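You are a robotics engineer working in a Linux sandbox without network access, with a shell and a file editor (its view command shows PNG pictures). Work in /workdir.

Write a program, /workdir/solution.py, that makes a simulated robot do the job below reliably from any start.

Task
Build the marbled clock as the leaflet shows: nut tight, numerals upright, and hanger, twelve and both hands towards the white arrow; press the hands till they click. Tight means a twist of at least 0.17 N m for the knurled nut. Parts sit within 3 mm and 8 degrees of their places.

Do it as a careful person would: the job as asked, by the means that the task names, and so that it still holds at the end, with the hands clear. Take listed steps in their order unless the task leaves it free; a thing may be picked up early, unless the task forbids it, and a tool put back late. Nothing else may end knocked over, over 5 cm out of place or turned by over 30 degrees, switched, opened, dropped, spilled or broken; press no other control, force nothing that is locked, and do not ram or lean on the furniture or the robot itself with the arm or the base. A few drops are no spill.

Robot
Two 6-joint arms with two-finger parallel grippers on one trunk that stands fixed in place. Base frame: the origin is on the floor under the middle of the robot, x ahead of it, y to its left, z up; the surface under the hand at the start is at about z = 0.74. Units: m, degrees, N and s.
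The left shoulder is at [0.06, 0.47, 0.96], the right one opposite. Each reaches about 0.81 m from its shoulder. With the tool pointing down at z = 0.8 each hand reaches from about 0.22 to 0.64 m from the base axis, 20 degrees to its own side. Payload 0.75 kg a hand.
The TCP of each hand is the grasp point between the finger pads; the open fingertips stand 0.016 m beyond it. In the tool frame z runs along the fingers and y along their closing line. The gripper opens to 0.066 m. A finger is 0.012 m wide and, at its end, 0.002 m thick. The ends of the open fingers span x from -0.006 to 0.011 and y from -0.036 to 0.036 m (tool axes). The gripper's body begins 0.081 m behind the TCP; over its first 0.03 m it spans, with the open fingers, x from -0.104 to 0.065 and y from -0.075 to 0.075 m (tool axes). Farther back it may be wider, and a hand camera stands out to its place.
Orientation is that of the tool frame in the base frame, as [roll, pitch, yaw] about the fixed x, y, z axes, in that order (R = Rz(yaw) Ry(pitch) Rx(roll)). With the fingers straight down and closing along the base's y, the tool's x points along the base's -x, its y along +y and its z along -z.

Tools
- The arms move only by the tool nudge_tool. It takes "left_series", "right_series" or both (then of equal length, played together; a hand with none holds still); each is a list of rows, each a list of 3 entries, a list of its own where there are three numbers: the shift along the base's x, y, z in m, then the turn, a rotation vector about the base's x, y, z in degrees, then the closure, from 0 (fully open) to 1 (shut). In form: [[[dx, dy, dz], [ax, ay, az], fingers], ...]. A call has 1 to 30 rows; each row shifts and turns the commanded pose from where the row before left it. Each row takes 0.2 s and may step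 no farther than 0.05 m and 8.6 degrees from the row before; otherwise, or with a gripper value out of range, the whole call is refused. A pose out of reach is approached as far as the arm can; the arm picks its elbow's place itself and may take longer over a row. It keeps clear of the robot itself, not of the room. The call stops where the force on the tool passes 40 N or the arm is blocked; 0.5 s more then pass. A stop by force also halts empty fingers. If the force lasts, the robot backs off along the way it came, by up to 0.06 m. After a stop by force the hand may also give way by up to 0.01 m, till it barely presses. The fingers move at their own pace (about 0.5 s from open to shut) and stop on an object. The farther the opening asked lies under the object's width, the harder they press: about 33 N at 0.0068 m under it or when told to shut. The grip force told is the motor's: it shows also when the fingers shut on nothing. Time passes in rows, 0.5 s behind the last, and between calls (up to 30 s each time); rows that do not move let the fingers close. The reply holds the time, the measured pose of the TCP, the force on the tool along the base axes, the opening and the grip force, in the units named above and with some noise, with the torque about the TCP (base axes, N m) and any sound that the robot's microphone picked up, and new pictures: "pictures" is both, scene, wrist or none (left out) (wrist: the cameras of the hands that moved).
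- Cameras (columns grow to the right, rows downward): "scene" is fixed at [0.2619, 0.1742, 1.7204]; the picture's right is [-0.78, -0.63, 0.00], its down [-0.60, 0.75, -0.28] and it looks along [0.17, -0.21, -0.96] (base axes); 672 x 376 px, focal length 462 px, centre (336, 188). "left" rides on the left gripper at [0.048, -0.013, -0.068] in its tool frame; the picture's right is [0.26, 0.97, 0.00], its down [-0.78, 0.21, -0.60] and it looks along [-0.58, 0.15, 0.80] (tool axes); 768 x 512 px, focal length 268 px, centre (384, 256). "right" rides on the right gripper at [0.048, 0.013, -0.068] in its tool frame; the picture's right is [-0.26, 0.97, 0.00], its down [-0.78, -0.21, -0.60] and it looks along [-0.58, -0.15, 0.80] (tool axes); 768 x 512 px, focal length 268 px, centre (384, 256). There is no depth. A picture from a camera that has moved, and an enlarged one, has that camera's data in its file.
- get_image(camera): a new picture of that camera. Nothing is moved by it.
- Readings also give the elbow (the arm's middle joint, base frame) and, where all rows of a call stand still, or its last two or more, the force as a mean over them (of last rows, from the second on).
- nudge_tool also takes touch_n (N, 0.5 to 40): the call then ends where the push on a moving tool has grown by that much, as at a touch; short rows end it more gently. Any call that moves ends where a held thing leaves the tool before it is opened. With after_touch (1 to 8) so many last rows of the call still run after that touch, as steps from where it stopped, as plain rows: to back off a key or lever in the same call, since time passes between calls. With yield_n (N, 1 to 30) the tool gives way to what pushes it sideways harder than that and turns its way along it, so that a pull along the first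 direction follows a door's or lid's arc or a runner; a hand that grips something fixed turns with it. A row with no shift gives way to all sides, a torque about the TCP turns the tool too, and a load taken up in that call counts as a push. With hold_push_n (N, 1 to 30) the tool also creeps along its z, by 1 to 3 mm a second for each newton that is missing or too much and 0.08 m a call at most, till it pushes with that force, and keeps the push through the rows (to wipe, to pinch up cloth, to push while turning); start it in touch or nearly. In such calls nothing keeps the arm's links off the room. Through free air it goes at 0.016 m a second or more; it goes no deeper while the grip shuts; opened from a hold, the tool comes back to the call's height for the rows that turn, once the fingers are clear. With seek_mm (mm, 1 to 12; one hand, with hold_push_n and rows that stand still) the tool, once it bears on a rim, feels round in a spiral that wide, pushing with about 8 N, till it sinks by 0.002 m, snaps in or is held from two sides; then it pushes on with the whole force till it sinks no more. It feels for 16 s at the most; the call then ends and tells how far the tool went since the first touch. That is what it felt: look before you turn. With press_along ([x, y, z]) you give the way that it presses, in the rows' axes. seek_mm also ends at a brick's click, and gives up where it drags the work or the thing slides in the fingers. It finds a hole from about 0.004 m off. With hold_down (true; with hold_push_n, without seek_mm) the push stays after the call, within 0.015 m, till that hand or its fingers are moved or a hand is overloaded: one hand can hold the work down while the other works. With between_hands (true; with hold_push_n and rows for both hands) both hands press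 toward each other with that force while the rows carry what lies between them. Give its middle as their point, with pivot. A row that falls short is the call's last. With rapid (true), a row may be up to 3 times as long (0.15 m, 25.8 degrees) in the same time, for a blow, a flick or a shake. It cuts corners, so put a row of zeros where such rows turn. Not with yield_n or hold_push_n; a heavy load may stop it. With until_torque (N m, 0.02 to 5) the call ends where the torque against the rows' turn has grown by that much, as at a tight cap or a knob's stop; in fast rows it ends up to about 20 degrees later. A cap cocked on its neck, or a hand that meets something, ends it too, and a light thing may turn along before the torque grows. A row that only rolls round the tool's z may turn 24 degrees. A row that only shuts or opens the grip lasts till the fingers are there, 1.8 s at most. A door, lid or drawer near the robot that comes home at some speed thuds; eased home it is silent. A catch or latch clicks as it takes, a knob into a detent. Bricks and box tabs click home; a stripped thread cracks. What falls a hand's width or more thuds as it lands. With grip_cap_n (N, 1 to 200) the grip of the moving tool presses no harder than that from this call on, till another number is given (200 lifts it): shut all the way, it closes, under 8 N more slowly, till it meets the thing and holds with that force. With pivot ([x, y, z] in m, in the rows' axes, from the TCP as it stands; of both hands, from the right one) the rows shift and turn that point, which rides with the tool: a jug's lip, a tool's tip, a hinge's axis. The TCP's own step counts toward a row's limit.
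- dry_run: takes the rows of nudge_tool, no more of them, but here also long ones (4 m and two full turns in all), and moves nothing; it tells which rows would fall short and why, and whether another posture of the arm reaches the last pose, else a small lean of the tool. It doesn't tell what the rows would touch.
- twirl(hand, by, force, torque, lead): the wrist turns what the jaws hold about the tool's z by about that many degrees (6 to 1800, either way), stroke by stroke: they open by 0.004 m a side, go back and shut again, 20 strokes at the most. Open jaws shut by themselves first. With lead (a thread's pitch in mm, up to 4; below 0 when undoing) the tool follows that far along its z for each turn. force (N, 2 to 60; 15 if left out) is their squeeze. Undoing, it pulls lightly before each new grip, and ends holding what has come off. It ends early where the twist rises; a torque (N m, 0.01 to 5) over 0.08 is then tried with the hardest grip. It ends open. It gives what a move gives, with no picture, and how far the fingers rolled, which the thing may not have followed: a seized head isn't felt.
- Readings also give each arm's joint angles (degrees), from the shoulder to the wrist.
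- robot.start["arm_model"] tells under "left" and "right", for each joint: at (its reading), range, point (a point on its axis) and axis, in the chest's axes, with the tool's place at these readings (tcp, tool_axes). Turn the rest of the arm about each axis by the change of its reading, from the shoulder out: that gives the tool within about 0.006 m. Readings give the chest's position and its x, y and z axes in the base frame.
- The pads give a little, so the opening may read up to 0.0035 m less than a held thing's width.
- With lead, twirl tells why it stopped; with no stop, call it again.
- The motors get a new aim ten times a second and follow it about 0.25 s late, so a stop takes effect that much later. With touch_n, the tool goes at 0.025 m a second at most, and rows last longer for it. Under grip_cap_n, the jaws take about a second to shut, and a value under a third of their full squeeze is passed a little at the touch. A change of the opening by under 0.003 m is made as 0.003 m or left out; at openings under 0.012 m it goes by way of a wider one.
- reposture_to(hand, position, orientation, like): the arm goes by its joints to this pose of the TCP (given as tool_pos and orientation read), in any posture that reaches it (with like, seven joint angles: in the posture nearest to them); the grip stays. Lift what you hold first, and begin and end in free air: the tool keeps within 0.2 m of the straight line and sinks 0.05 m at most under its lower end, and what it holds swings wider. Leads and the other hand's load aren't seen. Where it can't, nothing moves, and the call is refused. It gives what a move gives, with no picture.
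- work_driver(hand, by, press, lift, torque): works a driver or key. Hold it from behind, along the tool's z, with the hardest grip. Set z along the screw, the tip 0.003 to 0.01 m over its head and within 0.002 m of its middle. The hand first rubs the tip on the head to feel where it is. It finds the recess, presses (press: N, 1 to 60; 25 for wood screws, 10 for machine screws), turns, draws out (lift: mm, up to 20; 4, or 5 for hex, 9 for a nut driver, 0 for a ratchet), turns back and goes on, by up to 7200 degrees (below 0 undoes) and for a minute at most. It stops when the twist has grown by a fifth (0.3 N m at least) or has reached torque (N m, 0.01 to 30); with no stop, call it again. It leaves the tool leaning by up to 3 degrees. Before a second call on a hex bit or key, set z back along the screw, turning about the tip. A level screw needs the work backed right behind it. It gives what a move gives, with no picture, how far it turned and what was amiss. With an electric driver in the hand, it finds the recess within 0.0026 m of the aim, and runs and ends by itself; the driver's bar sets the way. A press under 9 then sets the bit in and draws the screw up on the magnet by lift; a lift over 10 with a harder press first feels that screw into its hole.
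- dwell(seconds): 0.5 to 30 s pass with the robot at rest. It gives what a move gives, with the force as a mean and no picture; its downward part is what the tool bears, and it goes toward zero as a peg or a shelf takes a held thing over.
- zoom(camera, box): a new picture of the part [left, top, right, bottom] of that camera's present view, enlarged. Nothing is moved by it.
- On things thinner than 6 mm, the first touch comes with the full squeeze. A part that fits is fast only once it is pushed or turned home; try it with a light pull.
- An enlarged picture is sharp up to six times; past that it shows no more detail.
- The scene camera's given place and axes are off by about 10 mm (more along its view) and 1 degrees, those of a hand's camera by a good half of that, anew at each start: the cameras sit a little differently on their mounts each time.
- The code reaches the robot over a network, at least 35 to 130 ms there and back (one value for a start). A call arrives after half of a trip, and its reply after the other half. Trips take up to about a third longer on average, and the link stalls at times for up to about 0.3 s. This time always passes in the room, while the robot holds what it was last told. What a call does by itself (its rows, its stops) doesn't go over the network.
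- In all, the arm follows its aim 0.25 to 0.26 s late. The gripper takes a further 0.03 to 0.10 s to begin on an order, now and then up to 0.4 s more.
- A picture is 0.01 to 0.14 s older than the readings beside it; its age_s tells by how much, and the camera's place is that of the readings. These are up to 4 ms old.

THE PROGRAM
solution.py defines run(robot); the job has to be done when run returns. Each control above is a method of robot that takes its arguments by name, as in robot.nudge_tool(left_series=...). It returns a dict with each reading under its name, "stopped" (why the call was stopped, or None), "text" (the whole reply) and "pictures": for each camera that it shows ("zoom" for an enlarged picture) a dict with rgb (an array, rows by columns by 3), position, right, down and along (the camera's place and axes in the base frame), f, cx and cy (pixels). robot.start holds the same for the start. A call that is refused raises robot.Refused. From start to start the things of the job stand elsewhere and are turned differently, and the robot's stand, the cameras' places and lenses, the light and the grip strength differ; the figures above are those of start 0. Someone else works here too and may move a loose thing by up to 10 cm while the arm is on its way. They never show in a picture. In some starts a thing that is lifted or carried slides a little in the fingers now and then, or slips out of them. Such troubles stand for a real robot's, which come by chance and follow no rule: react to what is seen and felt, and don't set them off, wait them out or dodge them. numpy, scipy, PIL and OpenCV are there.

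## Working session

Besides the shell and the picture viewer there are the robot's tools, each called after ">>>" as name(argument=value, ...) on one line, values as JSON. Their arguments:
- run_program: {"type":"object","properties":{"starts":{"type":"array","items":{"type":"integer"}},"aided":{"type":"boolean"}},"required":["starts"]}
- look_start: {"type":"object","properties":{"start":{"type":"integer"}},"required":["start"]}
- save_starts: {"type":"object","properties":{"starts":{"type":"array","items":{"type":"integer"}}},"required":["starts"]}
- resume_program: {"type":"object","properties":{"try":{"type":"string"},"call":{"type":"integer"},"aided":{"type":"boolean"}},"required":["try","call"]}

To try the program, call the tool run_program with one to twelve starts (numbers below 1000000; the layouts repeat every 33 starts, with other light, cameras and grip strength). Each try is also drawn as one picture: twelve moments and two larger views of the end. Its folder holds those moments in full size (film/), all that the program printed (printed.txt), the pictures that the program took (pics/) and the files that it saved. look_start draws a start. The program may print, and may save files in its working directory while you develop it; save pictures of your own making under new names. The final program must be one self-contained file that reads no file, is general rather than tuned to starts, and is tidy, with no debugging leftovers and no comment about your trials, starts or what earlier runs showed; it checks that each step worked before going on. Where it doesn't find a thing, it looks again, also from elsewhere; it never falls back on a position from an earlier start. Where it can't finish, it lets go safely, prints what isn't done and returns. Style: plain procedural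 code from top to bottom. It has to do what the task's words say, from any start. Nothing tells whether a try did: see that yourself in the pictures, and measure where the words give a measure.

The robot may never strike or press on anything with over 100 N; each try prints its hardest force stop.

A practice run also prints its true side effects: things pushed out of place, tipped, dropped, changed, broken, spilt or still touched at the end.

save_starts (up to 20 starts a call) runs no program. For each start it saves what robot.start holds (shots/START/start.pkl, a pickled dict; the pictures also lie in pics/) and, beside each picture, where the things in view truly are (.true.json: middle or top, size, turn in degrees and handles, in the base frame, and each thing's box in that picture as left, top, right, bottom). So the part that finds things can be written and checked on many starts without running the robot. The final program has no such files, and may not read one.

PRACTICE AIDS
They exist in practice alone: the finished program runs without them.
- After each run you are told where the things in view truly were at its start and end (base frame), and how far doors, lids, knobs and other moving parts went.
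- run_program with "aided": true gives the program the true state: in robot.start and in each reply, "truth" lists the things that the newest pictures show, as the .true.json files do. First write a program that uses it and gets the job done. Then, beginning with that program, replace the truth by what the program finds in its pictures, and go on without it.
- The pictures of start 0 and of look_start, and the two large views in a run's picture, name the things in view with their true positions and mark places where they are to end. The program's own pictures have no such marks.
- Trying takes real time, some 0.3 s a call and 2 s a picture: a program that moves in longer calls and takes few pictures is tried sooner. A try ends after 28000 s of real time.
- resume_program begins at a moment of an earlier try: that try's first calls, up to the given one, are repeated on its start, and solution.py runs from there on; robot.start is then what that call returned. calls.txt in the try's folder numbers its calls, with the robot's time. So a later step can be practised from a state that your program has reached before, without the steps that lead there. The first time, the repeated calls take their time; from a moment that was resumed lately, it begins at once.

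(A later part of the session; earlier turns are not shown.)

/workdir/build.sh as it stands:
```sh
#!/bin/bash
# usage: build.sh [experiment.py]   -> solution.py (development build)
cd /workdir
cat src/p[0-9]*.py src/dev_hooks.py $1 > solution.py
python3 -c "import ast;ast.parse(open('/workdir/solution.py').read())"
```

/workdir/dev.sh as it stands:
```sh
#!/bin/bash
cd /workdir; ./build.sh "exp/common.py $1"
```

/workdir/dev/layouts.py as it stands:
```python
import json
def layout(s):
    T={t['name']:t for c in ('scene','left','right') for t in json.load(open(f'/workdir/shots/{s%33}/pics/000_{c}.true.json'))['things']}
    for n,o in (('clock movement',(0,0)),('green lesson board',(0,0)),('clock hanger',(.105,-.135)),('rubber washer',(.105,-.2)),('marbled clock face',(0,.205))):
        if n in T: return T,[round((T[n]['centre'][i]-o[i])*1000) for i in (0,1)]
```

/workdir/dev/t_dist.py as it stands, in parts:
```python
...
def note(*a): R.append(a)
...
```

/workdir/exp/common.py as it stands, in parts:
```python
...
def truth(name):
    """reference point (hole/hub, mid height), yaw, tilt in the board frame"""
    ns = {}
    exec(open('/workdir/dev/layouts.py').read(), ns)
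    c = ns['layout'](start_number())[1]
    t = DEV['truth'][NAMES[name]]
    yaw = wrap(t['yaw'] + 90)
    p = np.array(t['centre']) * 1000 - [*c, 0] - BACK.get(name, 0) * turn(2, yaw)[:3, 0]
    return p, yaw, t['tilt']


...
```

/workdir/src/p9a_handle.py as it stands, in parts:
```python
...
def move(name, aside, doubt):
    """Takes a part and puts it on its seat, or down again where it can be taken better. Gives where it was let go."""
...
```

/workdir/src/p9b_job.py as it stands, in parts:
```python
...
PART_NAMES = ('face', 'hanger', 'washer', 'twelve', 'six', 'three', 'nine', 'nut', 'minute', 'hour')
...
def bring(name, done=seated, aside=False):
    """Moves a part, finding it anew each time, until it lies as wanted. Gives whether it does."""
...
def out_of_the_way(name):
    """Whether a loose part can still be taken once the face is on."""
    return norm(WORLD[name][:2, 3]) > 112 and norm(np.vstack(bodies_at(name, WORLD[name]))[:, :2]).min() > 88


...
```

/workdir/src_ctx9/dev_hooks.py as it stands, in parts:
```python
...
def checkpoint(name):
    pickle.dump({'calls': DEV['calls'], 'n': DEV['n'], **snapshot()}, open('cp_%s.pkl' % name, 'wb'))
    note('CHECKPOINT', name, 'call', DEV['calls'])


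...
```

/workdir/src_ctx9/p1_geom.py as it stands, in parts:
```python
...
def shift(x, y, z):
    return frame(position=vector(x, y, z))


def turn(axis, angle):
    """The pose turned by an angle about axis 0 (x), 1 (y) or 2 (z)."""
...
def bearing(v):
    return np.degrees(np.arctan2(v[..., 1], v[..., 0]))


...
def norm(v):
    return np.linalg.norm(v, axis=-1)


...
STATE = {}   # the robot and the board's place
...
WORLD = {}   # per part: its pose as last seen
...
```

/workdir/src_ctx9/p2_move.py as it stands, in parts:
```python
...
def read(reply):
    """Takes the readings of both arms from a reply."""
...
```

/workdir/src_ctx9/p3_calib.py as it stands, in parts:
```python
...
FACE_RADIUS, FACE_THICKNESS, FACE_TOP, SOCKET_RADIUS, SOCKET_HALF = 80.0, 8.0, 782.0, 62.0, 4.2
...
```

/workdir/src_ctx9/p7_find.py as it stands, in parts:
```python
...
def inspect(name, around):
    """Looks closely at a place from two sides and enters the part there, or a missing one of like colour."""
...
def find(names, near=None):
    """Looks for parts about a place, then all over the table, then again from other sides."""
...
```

>>> run_program(starts=[9,42,75,108,141,174,1,34,31,64,14,47], aided=true)

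```text
start 9: the program ran to its end; ended at 375 s after 228 calls; force stops 0; side effects: none; picture: runs/047_start9/film.png
truly, at the start (base frame, m): clock hanger middle [0.555, -0.085, 0.761], turned -90.0 degrees; rubber washer middle [0.555, -0.15, 0.761], turned 90.0 degrees; marbled clock face middle [0.45, 0.255, 0.786], turned -65.0 degrees; numeral twelve peg middle [0.536, 0.159, 0.76], turned 123.0 degrees; numeral three peg middle [0.649, 0.069, 0.748], turned 177.0 degrees; numeral six peg middle [0.397, -0.086, 0.76], turned 81.0 degrees; numeral nine peg middle [0.3, -0.189, 0.76], turned -57.0 degrees; knurled nut middle [0.616, -0.032, 0.752], turned -33.0 degrees; hour hand middle [0.31, -0.003, 0.756], turned 92.0 degrees; minute hand middle [0.543, 0.017, 0.757], turned -133.0 degrees; clock movement middle [0.45, 0.05, 0.78], turned -90.0 degrees; green lesson board middle [0.45, 0.05, 0.761], turned -90.0 degrees; thin pin middle [0.336, 0.435, 0.774], turned 90.0 degrees; thick pin middle [0.374, 0.435, 0.774], turned 90.0 degrees; thick pin middle [0.415, 0.436, 0.774], turned 90.0 degrees; thin pin middle [0.416, 0.475, 0.774], turned 90.0 degrees
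truly, at the end (base frame, m): clock hanger middle [0.555, -0.085, 0.761], turned -90.0 degrees; marbled clock face middle [0.45, 0.255, 0.786], turned -65.0 degrees; numeral twelve peg middle [0.536, 0.159, 0.76], turned 124.0 degrees; numeral three peg middle [0.36, -0.204, 0.76], turned 91.0 degrees; numeral six peg middle [0.397, -0.086, 0.76], turned 81.0 degrees; numeral nine peg middle [0.36, -0.055, 0.76], turned -91.0 degrees; knurled nut middle [0.323, -0.174, 0.756], turned -45.0 degrees; hour hand middle [0.31, -0.003, 0.756], turned 92.0 degrees; minute hand middle [0.543, 0.017, 0.757], turned -133.0 degrees; thin pin middle [0.416, 0.475, 0.774], turned 90.0 degrees; thin pin middle [0.455, 0.476, 0.774], turned 90.0 degrees; thick pin middle [0.335, 0.474, 0.774], turned 90.0 degrees; thin pin middle [0.336, 0.435, 0.774], turned 90.0 degrees; thick pin middle [0.374, 0.435, 0.774], turned 90.0 degrees; thick pin middle [0.415, 0.436, 0.774], turned 90.0 degrees; guide peg middle [0.374, 0.475, 0.765], turned 90.0 degrees
three True
nine True
nut True
Not done: the parts are on, but the twelve does not point the way of the arrow.

start 42: the program ran to its end; ended at 380 s after 226 calls; force stops 0; side effects: none; picture: runs/047_start42/film.png
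truly, at the start (base frame, m): clock hanger middle [0.555, -0.085, 0.761], turned -90.0 degrees; rubber washer middle [0.555, -0.15, 0.761], turned 90.0 degrees; marbled clock face middle [0.45, 0.255, 0.786], turned -65.0 degrees; numeral twelve peg middle [0.536, 0.159, 0.76], turned 123.0 degrees; numeral three peg middle [0.649, 0.069, 0.748], turned 177.0 degrees; numeral six peg middle [0.397, -0.086, 0.76], turned 81.0 degrees; numeral nine peg middle [0.3, -0.189, 0.76], turned -57.0 degrees; knurled nut middle [0.616, -0.032, 0.752], turned -33.0 degrees; hour hand middle [0.31, -0.003, 0.756], turned 92.0 degrees; minute hand middle [0.543, 0.017, 0.757], turned -133.0 degrees; clock movement middle [0.45, 0.05, 0.78], turned -90.0 degrees; green lesson board middle [0.45, 0.05, 0.761], turned -90.0 degrees; folded paint shirt middle [0.43, -0.385, 0.771], turned -89.0 degrees; folded paint shirt middle [0.44, -0.381, 0.75], turned -91.0 degrees; thin pin middle [0.336, 0.435, 0.774], turned 90.0 degrees; thick pin middle [0.374, 0.435, 0.774], turned 90.0 degrees
truly, at the end (base frame, m): clock hanger middle [0.555, -0.085, 0.761], turned -90.0 degrees; marbled clock face middle [0.45, 0.255, 0.786], turned -65.0 degrees; numeral twelve peg middle [0.536, 0.159, 0.76], turned 124.0 degrees; numeral three peg middle [0.33, -0.145, 0.76], turned 135.0 degrees; numeral six peg middle [0.397, -0.086, 0.76], turned 81.0 degrees; numeral nine peg middle [0.331, 0.098, 0.76], turned -90.0 degrees; knurled nut middle [0.322, -0.206, 0.756], turned -44.0 degrees; hour hand middle [0.31, -0.003, 0.756], turned 92.0 degrees; minute hand middle [0.543, 0.017, 0.757], turned -133.0 degrees; thin pin middle [0.416, 0.475, 0.774], turned 90.0 degrees; thin pin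 middle [0.455, 0.476, 0.774], turned 90.0 degrees; thick pin middle [0.335, 0.474, 0.774], turned 90.0 degrees; thin pin middle [0.336, 0.435, 0.774], turned 90.0 degrees; thick pin middle [0.374, 0.435, 0.774], turned 90.0 degrees; thick pin middle [0.415, 0.436, 0.774], turned 90.0 degrees; pin block middle [0.395, 0.455, 0.753], turned -90.0 degrees
three True
nine True
nut True
Not done: the parts are on, but the twelve does not point the way of the arrow.

start 75: the program ran to its end; ended at 391 s after 225 calls; force stops 0; side effects: none; picture: runs/047_start75/film.png
truly, at the start (base frame, m): clock hanger middle [0.555, -0.085, 0.761], turned -90.0 degrees; rubber washer middle [0.555, -0.15, 0.761], turned 90.0 degrees; marbled clock face middle [0.45, 0.255, 0.786], turned -65.0 degrees; numeral twelve peg middle [0.536, 0.159, 0.76], turned 124.0 degrees; numeral three peg middle [0.649, 0.07, 0.748], turned 177.0 degrees; numeral six peg middle [0.397, -0.086, 0.76], turned 81.0 degrees; numeral nine peg middle [0.3, -0.189, 0.76], turned -57.0 degrees; knurled nut middle [0.616, -0.032, 0.752], turned -33.0 degrees; hour hand middle [0.31, -0.003, 0.756], turned 92.0 degrees; minute hand middle [0.543, 0.017, 0.757], turned -133.0 degrees; clock movement middle [0.45, 0.05, 0.78], turned -90.0 degrees; green lesson board middle [0.45, 0.05, 0.761], turned -90.0 degrees; thin pin middle [0.336, 0.435, 0.774], turned 90.0 degrees; folded paint shirt middle [0.43, -0.385, 0.771], turned -89.0 degrees; thick pin middle [0.374, 0.436, 0.774], turned 90.0 degrees; folded paint shirt middle [0.44, -0.38, 0.75], turned -91.0 degrees
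truly, at the end (base frame, m): clock hanger middle [0.555, -0.085, 0.761], turned -90.0 degrees; marbled clock face middle [0.45, 0.255, 0.786], turned -65.0 degrees; numeral twelve peg middle [0.536, 0.159, 0.76], turned 124.0 degrees; numeral three peg middle [0.331, -0.145, 0.76], turned 142.0 degrees; numeral six peg middle [0.397, -0.086, 0.76], turned 81.0 degrees; numeral nine peg middle [0.33, 0.095, 0.76], turned -91.0 degrees; knurled nut middle [0.323, -0.201, 0.756], turned -43.0 degrees; hour hand middle [0.31, -0.003, 0.756], turned 92.0 degrees; minute hand middle [0.543, 0.017, 0.757], turned -133.0 degrees; thin pin middle [0.416, 0.475, 0.774], turned 90.0 degrees; thin pin middle [0.455, 0.476, 0.774], turned 90.0 degrees; thick pin middle [0.335, 0.474, 0.774], turned 90.0 degrees; thin pin middle [0.336, 0.435, 0.774], turned 90.0 degrees; thick pin middle [0.374, 0.436, 0.774], turned 90.0 degrees; thick pin middle [0.415, 0.436, 0.774], turned 90.0 degrees; guide peg middle [0.374, 0.475, 0.765], turned 90.0 degrees
three True
nine True
nut True
Not done: the parts are on, but the twelve does not point the way of the arrow.

start 108: the program ran to its end; ended at 384 s after 232 calls; force stops 0; side effects: none; picture: runs/047_start108/film.png
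truly, at the start (base frame, m): clock hanger middle [0.555, -0.085, 0.761], turned -90.0 degrees; rubber washer middle [0.555, -0.15, 0.761], turned 90.0 degrees; marbled clock face middle [0.45, 0.255, 0.786], turned -65.0 degrees; numeral twelve peg middle [0.536, 0.159, 0.76], turned 124.0 degrees; numeral three peg middle [0.649, 0.07, 0.748], turned 177.0 degrees; numeral six peg middle [0.397, -0.086, 0.76], turned 81.0 degrees; numeral nine peg middle [0.3, -0.189, 0.76], turned -57.0 degrees; knurled nut middle [0.616, -0.032, 0.752], turned -33.0 degrees; hour hand middle [0.31, -0.003, 0.756], turned 92.0 degrees; minute hand middle [0.543, 0.017, 0.757], turned -133.0 degrees; clock movement middle [0.45, 0.05, 0.78], turned -90.0 degrees; green lesson board middle [0.45, 0.05, 0.761], turned -90.0 degrees; thin pin middle [0.336, 0.435, 0.774], turned 90.0 degrees; thick pin middle [0.374, 0.436, 0.774], turned 90.0 degrees; thick pin middle [0.415, 0.436, 0.774], turned 90.0 degrees; thick pin middle [0.335, 0.474, 0.774], turned 90.0 degrees
truly, at the end (base frame, m): clock hanger middle [0.555, -0.085, 0.761], turned -90.0 degrees; rubber washer middle [0.555, -0.15, 0.761], turned 90.0 degrees; marbled clock face middle [0.45, 0.255, 0.786], turned -65.0 degrees; numeral twelve peg middle [0.536, 0.159, 0.76], turned 124.0 degrees; numeral three peg middle [0.361, -0.204, 0.76], turned 91.0 degrees; numeral six peg middle [0.397, -0.086, 0.76], turned 81.0 degrees; numeral nine peg middle [0.359, -0.056, 0.76], turned 0.0 degrees; knurled nut middle [0.321, -0.174, 0.756], turned -46.0 degrees; hour hand middle [0.31, -0.003, 0.756], turned 92.0 degrees; minute hand middle [0.543, 0.017, 0.757], turned -133.0 degrees; thin pin middle [0.455,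 0.476, 0.774], turned 90.0 degrees; thick pin middle [0.335, 0.474, 0.774], turned 90.0 degrees; thin pin middle [0.336, 0.435, 0.774], turned 90.0 degrees; thick pin middle [0.374, 0.436, 0.774], turned 90.0 degrees; thick pin middle [0.415, 0.436, 0.774], turned 90.0 degrees; pin block middle [0.395, 0.455, 0.753], turned -90.0 degrees
three True
nine True
nut True
Not done: the parts are on, but the twelve does not point the way of the arrow.

start 141: the program ran to its end; ended at 337 s after 201 calls; force stops 0; side effects: none; picture: runs/047_start141/film.png
truly, at the start (base frame, m): clock hanger middle [0.555, -0.085, 0.761], turned -90.0 degrees; rubber washer middle [0.555, -0.15, 0.761], turned 90.0 degrees; marbled clock face middle [0.45, 0.255, 0.786], turned -65.0 degrees; numeral twelve peg middle [0.536, 0.159, 0.76], turned 123.0 degrees; numeral three peg middle [0.649, 0.069, 0.748], turned 177.0 degrees; numeral six peg middle [0.397, -0.086, 0.76], turned 81.0 degrees; numeral nine peg middle [0.3, -0.189, 0.76], turned -57.0 degrees; knurled nut middle [0.616, -0.032, 0.752], turned -33.0 degrees; hour hand middle [0.31, -0.003, 0.756], turned 92.0 degrees; minute hand middle [0.543, 0.017, 0.757], turned -133.0 degrees; clock movement middle [0.45, 0.05, 0.78], turned -90.0 degrees; green lesson board middle [0.45, 0.05, 0.761], turned -90.0 degrees; folded paint shirt middle [0.43, -0.385, 0.771], turned -89.0 degrees; folded paint shirt middle [0.44, -0.381, 0.75], turned -91.0 degrees; thin pin middle [0.336, 0.435, 0.774], turned 90.0 degrees; thick pin middle [0.374, 0.435, 0.774], turned 90.0 degrees
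truly, at the end (base frame, m): clock hanger middle [0.555, -0.085, 0.761], turned -90.0 degrees; rubber washer middle [0.555, -0.15, 0.761], turned 90.0 degrees; marbled clock face middle [0.45, 0.255, 0.786], turned -65.0 degrees; numeral three peg middle [0.33, -0.144, 0.76], turned 135.0 degrees; numeral six peg middle [0.397, -0.086, 0.76], turned 81.0 degrees; numeral nine peg middle [0.3, -0.189, 0.76], turned -57.0 degrees; knurled nut middle [0.331, -0.092, 0.756], turned 77.0 degrees; hour hand middle [0.31, -0.003, 0.756], turned 92.0 degrees; minute hand middle [0.543, 0.017, 0.757], turned -133.0 degrees; thick pin middle [0.374, 0.435, 0.774], turned 90.0 degrees; thick pin middle [0.415, 0.436, 0.774], turned 90.0 degrees; pin block middle [0.395, 0.455, 0.753], turned -90.0 degrees; folded paint shirt middle [0.43, -0.385, 0.771], turned -89.0 degrees; folded paint shirt middle [0.44, -0.381, 0.75], turned -91.0 degrees; yellow paint shirt middle [0.749, -0.408, 0.776], its own corners (two of the hem, then the upper outer ends) [[0.745, -0.329, 0.745], [0.753, -0.401, 0.745], [0.651, -0.457, 0.745], [0.826, -0.353, 0.745]], the middle of its top edge [0.726, -0.492, 0.749], 21% lying open
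three True
nut True
Not done: the parts are on, but the twelve does not point the way of the arrow.

start 174: the program ran to its end; ended at 339 s after 200 calls; force stops 0; side effects: none; picture: runs/047_start174/film.png
truly, at the start (base frame, m): clock hanger middle [0.555, -0.085, 0.761], turned -90.0 degrees; rubber washer middle [0.555, -0.15, 0.761], turned 90.0 degrees; marbled clock face middle [0.45, 0.255, 0.786], turned -65.0 degrees; numeral twelve peg middle [0.536, 0.159, 0.76], turned 124.0 degrees; numeral three peg middle [0.649, 0.07, 0.748], turned 177.0 degrees; numeral six peg middle [0.397, -0.086, 0.76], turned 81.0 degrees; numeral nine peg middle [0.3, -0.189, 0.76], turned -57.0 degrees; knurled nut middle [0.616, -0.032, 0.752], turned -33.0 degrees; hour hand middle [0.31, -0.003, 0.756], turned 92.0 degrees; minute hand middle [0.543, 0.017, 0.757], turned -133.0 degrees; clock movement middle [0.45, 0.05, 0.78], turned -90.0 degrees; green lesson board middle [0.45, 0.05, 0.761], turned -90.0 degrees; thin pin middle [0.336, 0.435, 0.774], turned 90.0 degrees; thick pin middle [0.374, 0.436, 0.774], turned 90.0 degrees; thick pin middle [0.415, 0.436, 0.774], turned 90.0 degrees; thick pin middle [0.335, 0.474, 0.774], turned 90.0 degrees
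truly, at the end (base frame, m): clock hanger middle [0.555, -0.085, 0.761], turned -90.0 degrees; rubber washer middle [0.555, -0.15, 0.761], turned 90.0 degrees; marbled clock face middle [0.45, 0.255, 0.786], turned -65.0 degrees; numeral twelve peg middle [0.536, 0.159, 0.76], turned 124.0 degrees; numeral three peg middle [0.331, -0.144, 0.76], turned 135.0 degrees; numeral six peg middle [0.397, -0.086, 0.76], turned 81.0 degrees; numeral nine peg middle [0.3, -0.189, 0.76], turned -57.0 degrees; knurled nut middle [0.336, -0.091, 0.756], turned 87.0 degrees; hour hand middle [0.31, -0.003, 0.756], turned 92.0 degrees; minute hand middle [0.543, 0.017, 0.757], turned -133.0 degrees; thin pin middle [0.416, 0.475, 0.774], turned 90.0 degrees; thin pin middle [0.455, 0.476, 0.774], turned 90.0 degrees; thick pin middle [0.335, 0.474, 0.774], turned 90.0 degrees; thin pin middle [0.336, 0.435, 0.774], turned 90.0 degrees; thick pin middle [0.374, 0.436, 0.774], turned 90.0 degrees; thick pin middle [0.415, 0.436, 0.774], turned 90.0 degrees
three True
nut True
Not done: the parts are on, but the twelve does not point the way of the arrow.

start 1: the program ran to its end; ended at 473 s after 313 calls; force stops 0; side effects: none; picture: runs/047_start1/film.png
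truly, at the start (base frame, m): clock hanger middle [0.555, 0.065, 0.761], turned -90.0 degrees; rubber washer middle [0.555, 0.0, 0.761], turned 90.0 degrees; marbled clock face middle [0.45, 0.405, 0.786], turned -65.0 degrees; numeral twelve peg middle [0.546, 0.241, 0.76], turned 57.0 degrees; numeral three peg middle [0.551, 0.182, 0.76], turned 39.0 degrees; numeral six peg middle [0.511, -0.062, 0.76], turned -152.0 degrees; numeral nine peg middle [0.297, -0.019, 0.76], turned 50.0 degrees; knurled nut middle [0.622, 0.077, 0.752], turned -68.0 degrees; hour hand middle [0.408, -0.068, 0.756], turned 34.0 degrees; minute hand middle [0.49, 0.289, 0.757], turned 143.0 degrees; folded paint shirt middle [0.43, -0.235, 0.771], turned -89.0 degrees; folded paint shirt middle [0.44, -0.231, 0.75], turned -91.0 degrees; clock movement middle [0.45, 0.2, 0.78], turned -90.0 degrees; green lesson board middle [0.45, 0.2, 0.761], turned -90.0 degrees
truly, at the end (base frame, m): clock hanger middle [0.555, 0.065, 0.761], turned -90.0 degrees; rubber washer middle [0.555, 0.0, 0.761], turned 90.0 degrees; marbled clock face middle [0.45, 0.405, 0.786], turned -65.0 degrees; numeral twelve peg middle [0.546, 0.241, 0.76], turned 57.0 degrees; numeral three peg middle [0.551, 0.182, 0.76], turned 40.0 degrees; numeral six peg middle [0.511, -0.062, 0.76], turned -152.0 degrees; numeral nine peg middle [0.331, 0.065, 0.76], turned -45.0 degrees; knurled nut middle [0.391, 0.005, 0.756], turned 59.0 degrees; hour hand middle [0.408, -0.068, 0.756], turned 34.0 degrees; minute hand middle [0.49, 0.289, 0.757], turned 143.0 degrees; thick pin middle [0.415, 0.586, 0.774], turned 90.0 degrees; thin pin middle [0.455, 0.626, 0.774], turned 90.0 degrees; pin block middle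 [0.395, 0.605, 0.753], turned -90.0 degrees; clamp knob middle [0.535, 0.605, 0.749], turned 90.0 degrees; folded paint shirt middle [0.43, -0.235, 0.771], turned -89.0 degrees; folded paint shirt middle [0.44, -0.231, 0.75], turned -91.0 degrees
nine True
nut True
Not done: the parts are on, but the twelve does not point the way of the arrow.

start 34: the program ran to its end; ended at 331 s after 195 calls; force stops 0; side effects: none; picture: runs/047_start34/film.png
truly, at the start (base frame, m): clock hanger middle [0.555, 0.065, 0.761], turned -90.0 degrees; rubber washer middle [0.555, 0.0, 0.761], turned 90.0 degrees; marbled clock face middle [0.45, 0.405, 0.786], turned -65.0 degrees; numeral twelve peg middle [0.546, 0.241, 0.76], turned 57.0 degrees; numeral three peg middle [0.551, 0.182, 0.76], turned 39.0 degrees; numeral six peg middle [0.511, -0.062, 0.76], turned -152.0 degrees; numeral nine peg middle [0.297, -0.019, 0.76], turned 50.0 degrees; knurled nut middle [0.622, 0.077, 0.752], turned -68.0 degrees; hour hand middle [0.408, -0.068, 0.756], turned 34.0 degrees; minute hand middle [0.49, 0.289, 0.757], turned 143.0 degrees; folded paint shirt middle [0.43, -0.235, 0.771], turned -89.0 degrees; folded paint shirt middle [0.44, -0.231, 0.75], turned -91.0 degrees; clock movement middle [0.45, 0.2, 0.78], turned -90.0 degrees; green lesson board middle [0.45, 0.2, 0.761], turned -90.0 degrees; thin pin middle [0.336, 0.585, 0.774], turned 90.0 degrees; thick pin middle [0.374, 0.585, 0.774], turned 90.0 degrees
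truly, at the end (base frame, m): clock hanger middle [0.555, 0.065, 0.761], turned -90.0 degrees; rubber washer middle [0.555, 0.0, 0.761], turned 90.0 degrees; marbled clock face middle [0.45, 0.405, 0.786], turned -65.0 degrees; numeral twelve peg middle [0.546, 0.241, 0.76], turned 57.0 degrees; numeral three peg middle [0.551, 0.182, 0.76], turned 40.0 degrees; numeral six peg middle [0.511, -0.062, 0.76], turned -152.0 degrees; numeral nine peg middle [0.33, -0.057, 0.76], turned 90.0 degrees; knurled nut middle [0.328, 0.124, 0.756], turned -15.0 degrees; hour hand middle [0.408, -0.068, 0.756], turned 34.0 degrees; minute hand middle [0.49, 0.289, 0.757], turned 143.0 degrees; thick pin middle [0.374, 0.585, 0.774], turned 90.0 degrees; thick pin middle [0.415, 0.586, 0.774], turned 90.0 degrees; pin block middle [0.395, 0.605, 0.753], turned -90.0 degrees; clamp knob middle [0.535, 0.605, 0.749], turned 90.0 degrees; folded paint shirt middle [0.43, -0.235, 0.771], turned -89.0 degrees; folded paint shirt middle [0.44, -0.231, 0.75], turned -91.0 degrees
nine True
nut True
Not done: the parts are on, but the twelve does not point the way of the arrow.

start 31: the program ran to its end; ended at 363 s after 222 calls; force stops 0; side effects: none; picture: runs/047_start31/film.png
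truly, at the start (base frame, m): clock hanger middle [0.505, -0.135, 0.761], turned -90.0 degrees; rubber washer middle [0.505, -0.2, 0.761], turned 90.0 degrees; marbled clock face middle [0.4, 0.205, 0.786], turned -65.0 degrees; numeral twelve peg middle [0.552, -0.187, 0.76], turned -27.0 degrees; numeral three peg middle [0.279, -0.083, 0.76], turned -54.0 degrees; numeral six peg middle [0.551, -0.041, 0.76], turned 46.0 degrees; numeral nine peg middle [0.349, 0.108, 0.76], turned -134.0 degrees; knurled nut middle [0.572, -0.122, 0.752], turned -98.0 degrees; hour hand middle [0.503, 0.069, 0.756], turned -78.0 degrees; minute hand middle [0.301, -0.023, 0.757], turned 75.0 degrees; clock movement middle [0.4, 0.0, 0.78], turned -90.0 degrees; green lesson board middle [0.4, 0.0, 0.761], turned -90.0 degrees; folded paint shirt middle [0.38, -0.435, 0.771], turned -89.0 degrees; folded paint shirt middle [0.39, -0.431, 0.75], turned -91.0 degrees; thin pin middle [0.286, 0.385, 0.774], turned 90.0 degrees; thick pin middle [0.324, 0.385, 0.774], turned 90.0 degrees
truly, at the end (base frame, m): clock hanger middle [0.505, -0.135, 0.761], turned -90.0 degrees; rubber washer middle [0.505, -0.2, 0.761], turned 90.0 degrees; marbled clock face middle [0.4, 0.205, 0.786], turned -65.0 degrees; numeral twelve peg middle [0.281, -0.254, 0.76], turned 90.0 degrees; numeral three peg middle [0.279, -0.083, 0.76], turned -54.0 degrees; numeral six peg middle [0.28, -0.195, 0.76], turned -91.0 degrees; numeral nine peg middle [0.349, 0.108, 0.76], turned -134.0 degrees; knurled nut middle [0.341, -0.194, 0.756], turned 165.0 degrees; hour hand middle [0.503, 0.069, 0.756], turned -78.0 degrees; minute hand middle [0.301, -0.023, 0.757], turned 75.0 degrees; folded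 paint shirt middle [0.38, -0.435, 0.771], turned -89.0 degrees; thick pin middle [0.285, 0.424, 0.774], turned 90.0 degrees; thick pin middle [0.324, 0.385, 0.774], turned 90.0 degrees; thin pin middle [0.286, 0.385, 0.774], turned 90.0 degrees; folded paint shirt middle [0.39, -0.431, 0.75], turned -91.0 degrees; pin block middle [0.345, 0.405, 0.753], turned -90.0 degrees
twelve True
six True
nut True
Not done: the parts are on, but the twelve does not point the way of the arrow.

start 64: the program ran to its end; ended at 802 s after 532 calls; force stops 0; side effects: none; picture: runs/047_start64/film.png
truly, at the start (base frame, m): clock hanger middle [0.505, -0.135, 0.761], turned -90.0 degrees; rubber washer middle [0.505, -0.2, 0.761], turned 90.0 degrees; marbled clock face middle [0.4, 0.205, 0.786], turned -65.0 degrees; numeral twelve peg middle [0.552, -0.187, 0.76], turned -27.0 degrees; numeral three peg middle [0.279, -0.083, 0.76], turned -54.0 degrees; numeral six peg middle [0.551, -0.041, 0.76], turned 46.0 degrees; numeral nine peg middle [0.349, 0.108, 0.76], turned -134.0 degrees; knurled nut middle [0.572, -0.122, 0.752], turned -98.0 degrees; hour hand middle [0.503, 0.069, 0.756], turned -78.0 degrees; minute hand middle [0.301, -0.023, 0.757], turned 75.0 degrees; clock movement middle [0.4, 0.0, 0.78], turned -90.0 degrees; green lesson board middle [0.4, 0.0, 0.761], turned -90.0 degrees; thin pin middle [0.286, 0.385, 0.774], turned 90.0 degrees; thick pin middle [0.324, 0.385, 0.774], turned 90.0 degrees; thick pin middle [0.365, 0.386, 0.774], turned 90.0 degrees; thick pin middle [0.285, 0.424, 0.774], turned 90.0 degrees
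truly, at the end (base frame, m): clock hanger middle [0.505, -0.135, 0.761], turned -90.0 degrees; rubber washer middle [0.505, -0.2, 0.761], turned 90.0 degrees; marbled clock face middle [0.4, 0.205, 0.786], turned -65.0 degrees; numeral twelve peg middle [0.28, -0.254, 0.76], turned 90.0 degrees; numeral three peg middle [0.279, -0.083, 0.76], turned -54.0 degrees; numeral six peg middle [0.281, -0.194, 0.76], turned -91.0 degrees; numeral nine peg middle [0.349, 0.108, 0.76], turned -134.0 degrees; knurled nut middle [0.28, -0.134, 0.764], turned -140.0 degrees; hour hand middle [0.503, 0.069, 0.756], turned -78.0 degrees; minute hand middle [0.301, -0.023, 0.757], turned 75.0 degrees; folded paint shirt middle [0.38, -0.435, 0.771], turned -89.0 degrees; thick pin middle [0.365, 0.386, 0.774], turned 90.0 degrees; thick pin middle [0.324, 0.385, 0.774], turned 90.0 degrees; thin pin middle [0.286, 0.385, 0.774], turned 90.0 degrees; pin block middle [0.345, 0.405, 0.753], turned -90.0 degrees; clamp knob middle [0.485, 0.405, 0.749], turned 90.0 degrees
twelve True
six True
nut False
Not done: the parts are on, but the twelve does not point the way of the arrow.

start 14: the program ran to its end; ended at 240 s after 136 calls; force stops 0; side effects: none; picture: runs/047_start14/film.png
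truly, at the start (base frame, m): clock hanger middle [0.555, -0.085, 0.761], turned -90.0 degrees; rubber washer middle [0.555, -0.15, 0.761], turned 90.0 degrees; marbled clock face middle [0.45, 0.255, 0.786], turned -65.0 degrees; numeral twelve peg middle [0.444, -0.006, 0.76], turned -127.0 degrees; numeral three peg middle [0.422, -0.103, 0.76], turned -174.0 degrees; numeral six peg middle [0.302, -0.006, 0.76], turned -37.0 degrees; numeral nine peg middle [0.504, -0.19, 0.76], turned 176.0 degrees; knurled nut middle [0.626, -0.1, 0.744], turned -109.0 degrees; hour hand middle [0.394, -0.178, 0.756], turned -130.0 degrees; minute hand middle [0.317, 0.08, 0.757], turned 90.0 degrees; clock movement middle [0.45, 0.05, 0.78], turned -90.0 degrees; green lesson board middle [0.45, 0.05, 0.761], turned -90.0 degrees; folded paint shirt middle [0.43, -0.385, 0.771], turned -89.0 degrees; folded paint shirt middle [0.44, -0.381, 0.75], turned -91.0 degrees; thin pin middle [0.336, 0.435, 0.774], turned 90.0 degrees
truly, at the end (base frame, m): clock hanger middle [0.555, -0.085, 0.761], turned -90.0 degrees; rubber washer middle [0.555, -0.15, 0.761], turned 90.0 degrees; marbled clock face middle [0.45, 0.255, 0.786], turned -65.0 degrees; numeral twelve peg middle [0.444, -0.006, 0.76], turned -127.0 degrees; numeral three peg middle [0.422, -0.103, 0.76], turned -174.0 degrees; numeral six peg middle [0.302, -0.006, 0.76], turned -37.0 degrees; numeral nine peg middle [0.504, -0.19, 0.76], turned 176.0 degrees; knurled nut middle [0.36, -0.086, 0.756], turned 15.0 degrees; hour hand middle [0.394, -0.178, 0.756], turned -130.0 degrees; minute hand middle [0.317, 0.08, 0.757], turned 90.0 degrees; thick pin middle [0.335, 0.474, 0.774], turned 90.0 degrees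; thin pin middle [0.336, 0.435, 0.774], turned 90.0 degrees; thick pin middle [0.374, 0.435, 0.774], turned 90.0 degrees; thick pin middle [0.415, 0.436, 0.774], turned 90.0 degrees; pin block middle [0.395, 0.455, 0.753], turned -90.0 degrees; folded paint shirt middle [0.43, -0.385, 0.771], turned -89.0 degrees
nut True
Not done: the parts are on, but the twelve does not point the way of the arrow.

start 47: the program ran to its end; ended at 238 s after 137 calls; force stops 0; side effects: none; picture: runs/047_start47/film.png
truly, at the start (base frame, m): clock hanger middle [0.555, -0.085, 0.761], turned -90.0 degrees; rubber washer middle [0.555, -0.15, 0.761], turned 90.0 degrees; marbled clock face middle [0.45, 0.255, 0.786], turned -65.0 degrees; numeral twelve peg middle [0.444, -0.006, 0.76], turned -127.0 degrees; numeral three peg middle [0.422, -0.103, 0.76], turned -174.0 degrees; numeral six peg middle [0.302, -0.006, 0.76], turned -37.0 degrees; numeral nine peg middle [0.504, -0.19, 0.76], turned 176.0 degrees; knurled nut middle [0.626, -0.1, 0.744], turned -109.0 degrees; hour hand middle [0.394, -0.178, 0.756], turned -130.0 degrees; minute hand middle [0.317, 0.08, 0.757], turned 90.0 degrees; clock movement middle [0.45, 0.05, 0.78], turned -90.0 degrees; green lesson board middle [0.45, 0.05, 0.761], turned -90.0 degrees; folded paint shirt middle [0.43, -0.385, 0.771], turned -89.0 degrees; folded paint shirt middle [0.44, -0.381, 0.75], turned -91.0 degrees; thin pin middle [0.336, 0.435, 0.774], turned 90.0 degrees; thick pin middle [0.374, 0.435, 0.774], turned 90.0 degrees
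truly, at the end (base frame, m): clock hanger middle [0.555, -0.085, 0.761], turned -90.0 degrees; rubber washer middle [0.555, -0.15, 0.761], turned 90.0 degrees; marbled clock face middle [0.45, 0.255, 0.786], turned -65.0 degrees; numeral three peg middle [0.422, -0.103, 0.76], turned -174.0 degrees; numeral six peg middle [0.302, -0.006, 0.76], turned -37.0 degrees; knurled nut middle [0.361, -0.085, 0.756], turned 16.0 degrees; hour hand middle [0.394, -0.178, 0.756], turned -130.0 degrees; minute hand middle [0.317, 0.08, 0.757], turned 90.0 degrees; thick pin middle [0.335, 0.474, 0.774], turned 90.0 degrees; thin pin middle [0.336, 0.435, 0.774], turned 90.0 degrees; thick pin middle [0.374, 0.435, 0.774], turned 90.0 degrees; thick pin middle [0.415, 0.436, 0.774], turned 90.0 degrees; folded paint shirt middle [0.43, -0.385, 0.771], turned -89.0 degrees; pin block middle [0.395, 0.455, 0.753], turned -90.0 degrees; clamp knob middle [0.535, 0.455, 0.749], turned 90.0 degrees; yellow paint shirt middle [0.749, -0.408, 0.776], its own corners (two of the hem, then the upper outer ends) [[0.745, -0.329, 0.745], [0.753, -0.401, 0.745], [0.651, -0.457, 0.745], [0.826, -0.353, 0.745]], the middle of its top edge [0.726, -0.492, 0.749], 21% lying open
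nut True
Not done: the parts are on, but the twelve does not point the way of the arrow.
```

```bash
cd /workdir; python3 dev/brief.py 047; for d in runs/047_*; do echo $d; grep "ODD\|plan\|picked\|drag" $d/notes.txt | grep -v "total inf" | cut -c8-150; done
```

```text
1 P:nin PPPPPP:nut  
9 PP:thr P:nin P:nut  
14 P:nut  
31 P:twe P:six PP:nut  
34 P:nin PP:nut  
42 PP:thr P:nin P:nut  
47 P:nut  
64 P:twe P:six PPPPPPPPPPPP:nutFAIL  
75 PP:thr P:nin P:nut  
108 PP:thr P:nin P:nut  
141 PP:thr P:nut  
174 PP:thr P:nut  
runs/047_start1
ODD nine [-153.14 -219.41  763.51] 0.01
plan nine left total 6.11 lean 15.01 G [ 4.   -4.77 12.54] [0.77 0.64 0.  ]
picked nine miss [-1.26  0.64  0.8 ] opening 19.4 q [ 60.58  42.67  82.95  11.15  41.72 142.87]
ODD nut [ 171.51 -122.34  752.44] 89.99
plan nut left total 20.21 lean 35.0 G [-18.97   7.37  -0.5 ] [ 0.01 -0.05 -1.  ]
picked nut miss [-2.88 -0.09  2.03] opening 8.4 q [ 27.45  68.02  38.47  30.56  49.52 126.77]
plan nut left total 11.56 lean 14.99 G [-9.57  1.69 -9.05] [-0.17 -0.98 -0.  ]
picked nut miss [-0.15  0.09  0.1 ] opening 22.3 q [ 56.02  34.   100.4  -15.39  52.4  -44.22]
plan nut left total 12.36 lean 24.89 G [ -8.49   0.   -11.17] [-0. -1. -0.]
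picked nut miss [-0.37 -1.99  0.16] opening 22.3 q [ 34.15  30.91 111.19  42.18  42.96  71.96]
plan nut left total 12.07 lean 24.94 G [-8.36 -1.47 11.17] [-0.17  0.98  0.  ]
picked nut miss [ 1.02 -0.59  1.7 ] opening 22.3 q [ 35.04  30.39 112.5   41.59  40.9   72.02]
plan nut left total 12.55 lean 14.94 G [-9.57 -1.69 -9.05] [ 0.17 -0.98 -0.  ]
picked nut miss [-0.88  0.29 -1.19] opening 22.3 q [ 53.56  36.8   94.52  -8.01  59.69 -54.85]
plan nut left total 12.1 lean -44.88 G [-10.25  -0.    -9.07] [ 0.  1. -0.]
picked nut miss [ 0.98 -0.11  1.26] opening 22.3 q [ 65.33  49.64  82.33 -32.84  82.86 149.33]
runs/047_start108
ODD three [199.32  19.67 744.52] 179.99
plan three left total 28.64 lean -45.01 G [  4.06  -3.41 -14.02] [ 0.64  0.77 -0.  ]
picked three miss [-1.04 -0.01 -1.88] opening 19.5 q [ 35.96  66.93  46.27 -26.13  28.04  44.14]
plan three right total 12.19 lean -45.01 G [-10.25   0.     9.07] [-0. -1.  0.]
picked three miss [ 0.57 -0.34  0.21] opening 19.5 q [  28.87   41.79   98.15   50.98   66.5  -136.31]
ODD nine [-150.46 -239.25  763.51] 0.01
plan nine right total 6.11 lean 15.01 G [ 3.11  5.39 12.54] [-0.87  0.5   0.  ]
picked nine miss [ 0.79 -0.06  0.51] opening 19.5 q [ 53.31  31.07 105.04  -8.65  57.52 -31.67]
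ODD nut [166.31 -81.76 752.37] 49.58
plan nut right total 36.05 lean -35.91 G [-10.01  -3.64   6.56] [-0.34  0.94  0.  ]
picked nut miss [-2.23 -0.13 -0.93] opening 23.9 q [36.28 65.53 48.14  6.62 24.63 23.17]
runs/047_start14
ODD nut [ 176.9  -149.94  744.51] 0.0
plan nut right total 10.71 lean 35.0 G [-9.04  1.59 10.67] [-0.17 -0.98  0.  ]
picked nut miss [ 0.36  0.9  -2.4 ] opening 22.2 q [  40.48   63.82   49.79  -34.21   40.23 -124.06]
runs/047_start141
ODD three [199.15  20.13 744.51] 179.99
plan three left total 27.73 lean -45.01 G [ -4.98  -1.81 -14.02] [ 0.34 -0.94 -0.  ]
picked three miss [-0.35 -0.32 -2.69] opening 19.4 q [ 35.23  65.88  48.67 -22.98  24.87  38.99]
plan three right total 12.2 lean -45.01 G [-10.25   0.     9.07] [-0. -1.  0.]
picked three miss [1.09 1.07 0.56] opening 19.4 q [  28.59   40.81  100.5    51.89   64.7  -134.91]
ODD nut [165.76 -81.95 752.37] 49.36
plan nut right total 30.41 lean 35.79 G [-11.09  -1.96  -0.41] [ 0.17 -0.98  0.  ]
picked nut miss [-0.16 -0.77 -3.59] opening 22.3 q [  39.73   67.86   41.01  -13.47   36.2  -136.16]
runs/047_start174
ODD three [199.44  19.68 744.52] 179.99
plan three left total 37.71 lean -45.01 G [ -4.98  -1.81 -14.02] [ 0.34 -0.94 -0.  ]
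plan three left total 43.31 lean -45.0 G [ -8.28  -2.98 -17.03] [ 0.34 -0.94  0.  ]
picked three miss [1.14 0.11 0.49] opening 19.4 q [ 35.56  67.08  46.45 -23.76  27.34  40.07]
plan three right total 12.47 lean -45.0 G [-10.25   0.     9.07] [-0. -1.  0.]
picked three miss [0.4  0.42 0.13] opening 19.4 q [  28.77   41.34   99.24   50.75   66.1  -135.91]
ODD nut [166.27 -81.69 752.38] 49.43
plan nut right total 31.11 lean 35.73 G [-11.09  -1.96  -0.41] [ 0.17 -0.98  0.  ]
picked nut miss [-1.15 -0.28 -3.02] opening 23.8 q [  39.52   68.07   40.94  -12.57   35.72 -137.36]
runs/047_start31
ODD twelve [ 152.22 -187.2   763.5 ] 0.0
plan twelve right total 6.14 lean 15.0 G [-2.13  5.85 12.54] [-0.94 -0.34  0.  ]
picked twelve miss [-1.39 -0.38 -1.87] opening 19.2 q [  34.18   48.6    70.15  -14.2    51.58 -129.16]
ODD six [151.27 -41.1  763.51] 0.0
plan six right total 6.59 lean 35.0 G [ 3.14  8.62 10.67] [-0.94  0.34  0.  ]
picked six miss [ 0.64 -0.24  0.36] opening 19.2 q [  44.95   53.82   66.73  -23.85   28.08 -142.47]
ODD nut [ 172.57 -121.78  752.47] 89.99
plan nut right total 25.18 lean 34.81 G [ -6.9    1.22 -12.84] [-0.17 -0.98 -0.  ]
plan nut right total 13.0 lean 25.0 G [-10.39  -0.36  -7.74] [-0.07 -0.99  0.14]
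picked nut miss [ 0.36 -0.24  0.92] opening 22.3 q [  40.08   56.09   60.79  -23.23   46.61 -124.96]
plan nut right total 12.12 lean -44.75 G [-10.25  -0.    -9.07] [ 0.  1. -0.]
picked nut miss [0.52 0.18 0.24] opening 22.2 q [  24.99   43.07   96.25   40.66   73.31 -131.24]
runs/047_start34
ODD nine [-153.19 -219.16  763.51] 0.01
plan nine left total 6.11 lean 25.0 G [-1.36 -7.7  11.83] [ 0.98 -0.17  0.  ]
picked nine miss [-0.37 -0.05 -1.21] opening 19.3 q [53.78 49.24 71.64 29.91 59.06 77.94]
ODD nut [ 171.38 -122.41  752.42] 89.99
plan nut left total 20.19 lean 35.0 G [-19.07   7.09  -0.54] [ 0.01 -0.06 -1.  ]
picked nut miss [-0.56 -0.62 -3.9 ] opening 8.2 q [ 28.15  64.9   43.57  29.06  45.77 126.49]
plan nut left total 12.1 lean -44.81 G [-10.1    1.78  -9.07] [ 0.17  0.98 -0.  ]
picked nut miss [1.15 0.38 0.21] opening 22.5 q [ 55.17  34.59 116.18 -41.34  65.12 156.3 ]
runs/047_start42
ODD three [199.34  19.81 744.51] 179.99
plan three left total 37.22 lean -45.01 G [ -4.98  -1.81 -14.02] [ 0.34 -0.94 -0.  ]
plan three left total 43.1 lean -45.0 G [ -8.27  -3.   -17.03] [ 0.34 -0.94  0.  ]
picked three miss [-1.11 -1.67 -0.15] opening 19.4 q [ 35.28  66.55  47.76 -23.77  25.63  40.09]
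plan three right total 12.36 lean -45.01 G [-10.25   0.     9.07] [-0. -1.  0.]
picked three miss [-0.59  0.81 -0.71] opening 19.4 q [  28.53   40.88   99.88   51.2    65.64 -136.59]
ODD nine [-150.17 -239.17  763.52] 0.01
plan nine right total 6.16 lean 24.99 G [-1.36 -7.7  11.83] [ 0.98 -0.17  0.  ]
picked nine miss [0.24 0.73 1.15] opening 19.4 q [ 33.66  24.95 122.01  45.96  38.53  64.61]
ODD nut [166.27 -81.74 752.37] 49.51
plan nut right total 36.08 lean -35.97 G [-10.01  -3.64   6.56] [-0.34  0.94  0.  ]
picked nut miss [ 0.05 -0.06 -2.5 ] opening 23.8 q [36.57 64.55 50.22  5.05 22.74 24.15]
runs/047_start47
ODD nut [ 176.81 -149.91  744.51] 0.0
plan nut right total 10.72 lean 35.0 G [-9.04  1.59 10.67] [-0.17 -0.98  0.  ]
picked nut miss [-0.36  1.34 -1.44] opening 22.4 q [  40.41   64.1    49.31  -33.7    40.42 -123.62]
runs/047_start64
ODD twelve [ 152.33 -187.03  763.49] 0.01
plan twelve right total 6.13 lean 15.0 G [-2.13  5.85 12.54] [-0.94 -0.34  0.  ]
picked twelve miss [-0.6  -0.06 -1.68] opening 19.1 q [  34.29   48.28   70.82  -14.86   50.89 -128.27]
ODD six [151.17 -40.9  763.5 ] 0.0
plan six right total 6.58 lean 35.0 G [-1.59  9.04 10.67] [-0.98 -0.17  0.  ]
picked six miss [-0.22  0.29 -2.21] opening 19.5 q [ 38.48  53.66  66.73  20.34  28.07 149.09]
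ODD nut [ 172.15 -121.89  752.49] 89.99
plan nut right total 27.44 lean 24.68 G [ -8.36   1.47 -11.17] [-0.17 -0.98 -0.  ]
plan nut right total 12.58 lean 25.0 G [-11.85  -0.92  -7.74] [-0.02 -0.99  0.14]
picked nut miss [ 0.81 -0.78 -1.33] opening 22.6 q [  40.17   55.61   60.93  -23.21   46.87 -125.07]
plan nut right total 11.87 lean 14.96 G [-9.57  1.69  9.05] [0.17 0.98 0.  ]
picked nut miss [ 0.94 -0.21  1.57] opening 22.2 q [ 53.17  23.41 121.39 -22.92  36.12 -59.18]
plan nut right total 11.43 lean 24.99 G [ -8.36  -1.47 -11.17] [ 0.17 -0.98 -0.  ]
picked nut miss [ 0.26 -0.36 -0.41] opening 22.2 q [46.75 41.22 89.76 18.28 70.88 41.95]
plan nut right total 11.75 lean 24.94 G [-8.36 -1.47 11.17] [-0.17  0.98  0.  ]
picked nut miss [ 1.1  -0.89  0.4 ] opening 22.2 q [ 59.8   29.82 113.24 -31.25  52.98 -49.21]
plan nut right total 11.8 lean 24.95 G [ -8.49   0.   -11.17] [-0. -1. -0.]
picked nut miss [-0.12  0.74  0.68] opening 22.2 q [ 42.88  33.24 106.6   34.04  50.84  67.91]
plan nut right total 12.5 lean 14.95 G [-9.57  1.69  9.05] [0.17 0.98 0.  ]
picked nut miss [-0.03 -0.11  1.02] opening 22.2 q [ 53.58  23.07 121.85 -24.01  35.94 -57.31]
plan nut right total 12.15 lean 24.95 G [ -8.36  -1.47 -11.17] [ 0.17 -0.98 -0.  ]
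picked nut miss [-0.43  1.24  1.35] opening 22.2 q [ 46.39  24.61 124.96  58.7   23.97  87.72]
plan nut right total 12.26 lean 24.92 G [-8.36 -1.47 11.17] [-0.17  0.98  0.  ]
picked nut miss [0.85 0.97 0.46] opening 22.2 q [ 59.42  30.28 112.3  -30.78  54.02 -50.18]
plan nut right total 12.22 lean 24.92 G [ -8.49   0.   -11.17] [-0. -1. -0.]
picked nut miss [1.71 1.9  1.52] opening 22.2 q [ 42.8   33.23 106.87  34.16  51.04  68.99]
plan nut right total 12.97 lean 14.93 G [-9.72  0.   -9.05] [-0. -1. -0.]
picked nut miss [-0.01  1.22  0.8 ] opening 22.2 q [ 36.12  26.9  114.96  15.46  47.48  75.22]
plan nut right total 13.09 lean 34.78 G [-7.   -0.   12.84] [0. 1. 0.]
picked nut miss [-0.59 -0.8  -1.22] opening 22.2 q [ 65.88  49.47  75.98 -17.59  87.07  -9.81]
plan nut right total 12.5 lean 24.88 G [ -8.36  -1.47 -11.17] [ 0.17 -0.98 -0.  ]
picked nut miss [ 0.01 -0.3  -0.48] opening 22.2 q [ 46.07  24.6  124.56  58.05  24.99  89.88]
runs/047_start75
ODD three [199.46  19.65 744.53] 179.99
plan three left total 29.56 lean -45.01 G [  4.06  -3.41 -14.02] [ 0.64  0.77 -0.  ]
picked three miss [-0.24 -0.61  0.68] opening 19.5 q [ 35.69  67.57  45.1  -23.01  28.83  40.47]
plan three right total 12.21 lean -44.99 G [-10.25   0.     9.07] [-0. -1.  0.]
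picked three miss [-0.09 -1.23  0.5 ] opening 19.3 q [  29.11   41.63   98.19   50.17   66.59 -135.25]
ODD nine [-150.21 -239.37  763.52] 0.01
plan nine right total 6.16 lean 24.99 G [-1.36 -7.7  11.83] [ 0.98 -0.17  0.  ]
picked nine miss [-0.82 -0.25 -0.2 ] opening 19.3 q [ 33.75  24.68 122.05  46.03  38.37  65.18]
ODD nut [166.29 -81.94 752.34] 49.48
plan nut right total 36.49 lean -35.74 G [-10.49  -1.85   6.56] [-0.17  0.98  0.  ]
picked nut miss [-0.11 -0.6  -2.13] opening 23.7 q [ 39.47  66.82  44.43 -16.38  30.4   45.95]
runs/047_start9
ODD three [199.41  19.62 744.53] 179.98
plan three left total 29.93 lean -45.02 G [  4.06  -3.41 -14.02] [ 0.64  0.77 -0.  ]
picked three miss [-1.16  0.56  0.07] opening 19.5 q [ 36.24  68.07  44.41 -26.47  29.54  45.13]
plan three right total 12.19 lean -45.01 G [-10.25   0.     9.07] [-0. -1.  0.]
picked three miss [0.09 1.39 0.12] opening 19.5 q [  28.61   41.45   99.3    51.36   65.76 -137.28]
ODD nine [-150.01 -239.38  763.52] 0.01
plan nine right total 6.11 lean 24.99 G [-0.   -7.82 11.83] [ 1. -0.  0.]
picked nine miss [1.35 0.91 0.67] opening 19.5 q [ 33.66  26.34 118.81  40.93  43.44  60.56]
ODD nut [166.31 -81.82 752.37] 49.49
plan nut right total 35.76 lean -35.98 G [-10.01  -3.64   6.56] [-0.34  0.94  0.  ]
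picked nut miss [-0.86 -0.22 -1.82] opening 23.8 q [36.33 65.35 48.1   6.5  25.43 23.12]
```

```bash
cd /workdir && python3 - <<'E'
import numpy as np
exec(open('dev/layouts.py').read())
for s in range(33):
    T,c=layout(s)
    o=[]
    for n,t in T.items():
        if any(k in n for k in ('numeral','nut','hand')):
            p=np.array(t['centre'][:2])*1000-c
            b={'hour hand':12,'minute hand':21}.get(n,0);a=np.radians(t['yaw']+90);p=p-b*np.array([np.cos(a),np.sin(a)])
            r=np.hypot(*p)
            if r<96:o.append('%s %d@%d'%(n.replace('numeral ','').replace(' peg','').replace('knurled ','').replace(' hand',''),r,np.degrees(np.arctan2(p[1],p[0]))))
    print(s,c,o)
E
```

```text
0 [450, -50] []
1 [450, 200] []
2 [450, 50] ['twelve 87@108', 'three 78@-94']
3 [450, 50] ['nut 91@-162']
4 [400, 100] ['six 95@178']
5 [450, 50] ['hour 75@-17', 'minute 72@82']
6 [450, 50] ['twelve 83@170']
7 [450, 0] ['three 68@162', 'six 84@-34']
8 [400, 150] ['three 84@-161', 'six 92@-3', 'nine 77@92']
9 [450, 50] ['minute 79@-13']
10 [400, 0] ['three 57@6']
11 [400, 0] ['nine 83@-76']
12 [450, 0] []
13 [400, 50] ['nine 79@72', 'hour 79@-159']
14 [450, 50] ['twelve 56@-96']
15 [400, 0] ['twelve 92@-32', 'three 81@70', 'nut 77@-171']
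16 [400, 100] []
17 [450, 50] ['three 76@147', 'minute 75@-166']
18 [450, 50] ['twelve 69@-93', 'hour 84@169']
19 [400, 0] ['nut 82@-115']
20 [450, -50] []
21 [450, 150] []
22 [400, 50] []
23 [400, 150] ['nut 85@-61']
24 [500, 0] []
25 [450, 50] ['twelve 81@-118']
26 [400, 100] []
27 [500, 100] ['twelve 57@167', 'three 90@139', 'minute 69@-98']
28 [450, 50] []
29 [400, 0] ['six 71@-119', 'nine 82@-54', 'minute 92@51']
30 [400, 0] ['twelve 86@40', 'three 72@166']
31 [400, 0] ['minute 83@-160']
32 [500, 0] []
```

```bash
cd /workdir && cat > exp/under.py <<'E'


def build(to_do):
    find(PART_NAMES)
    before = {name: WORLD[name][:3, 3].copy() for name in PART_NAMES[3:] if name in WORLD}
    bring('face')
    WORLD['face'] = shift(*WORLD['face'][:2, 3], FACE_TOP) @ turn(2, bearing(WORLD['face'][:3, 0]))
    STATE['face_on'] = True
    checkpoint('face')
    for name in sorted(before, key=lambda n: -norm(before[n][:2])):
        if 73 < norm(before[name][:2]) < 96:
            note('ODD', name, before[name], norm(before[name][:2]))
            WORLD.pop(name, None)
            STATE['handling'], place, ok = name, before[name] + [30, 30, 0], False
            for attempt in range(5):
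                if name not in WORLD and not find([name], place):
                    break
                ok = out_of_the_way(name)
                if ok or attempt == 4:
                    break
                place = move(name, True, attempt / 3)
                inspect(name, place)
            note('STEP', name, ok)
            print(name, round(norm(before[name][:2])), ok)
    to_do.clear()
E
./dev.sh exp/under.py
```

```text
(no output)
```

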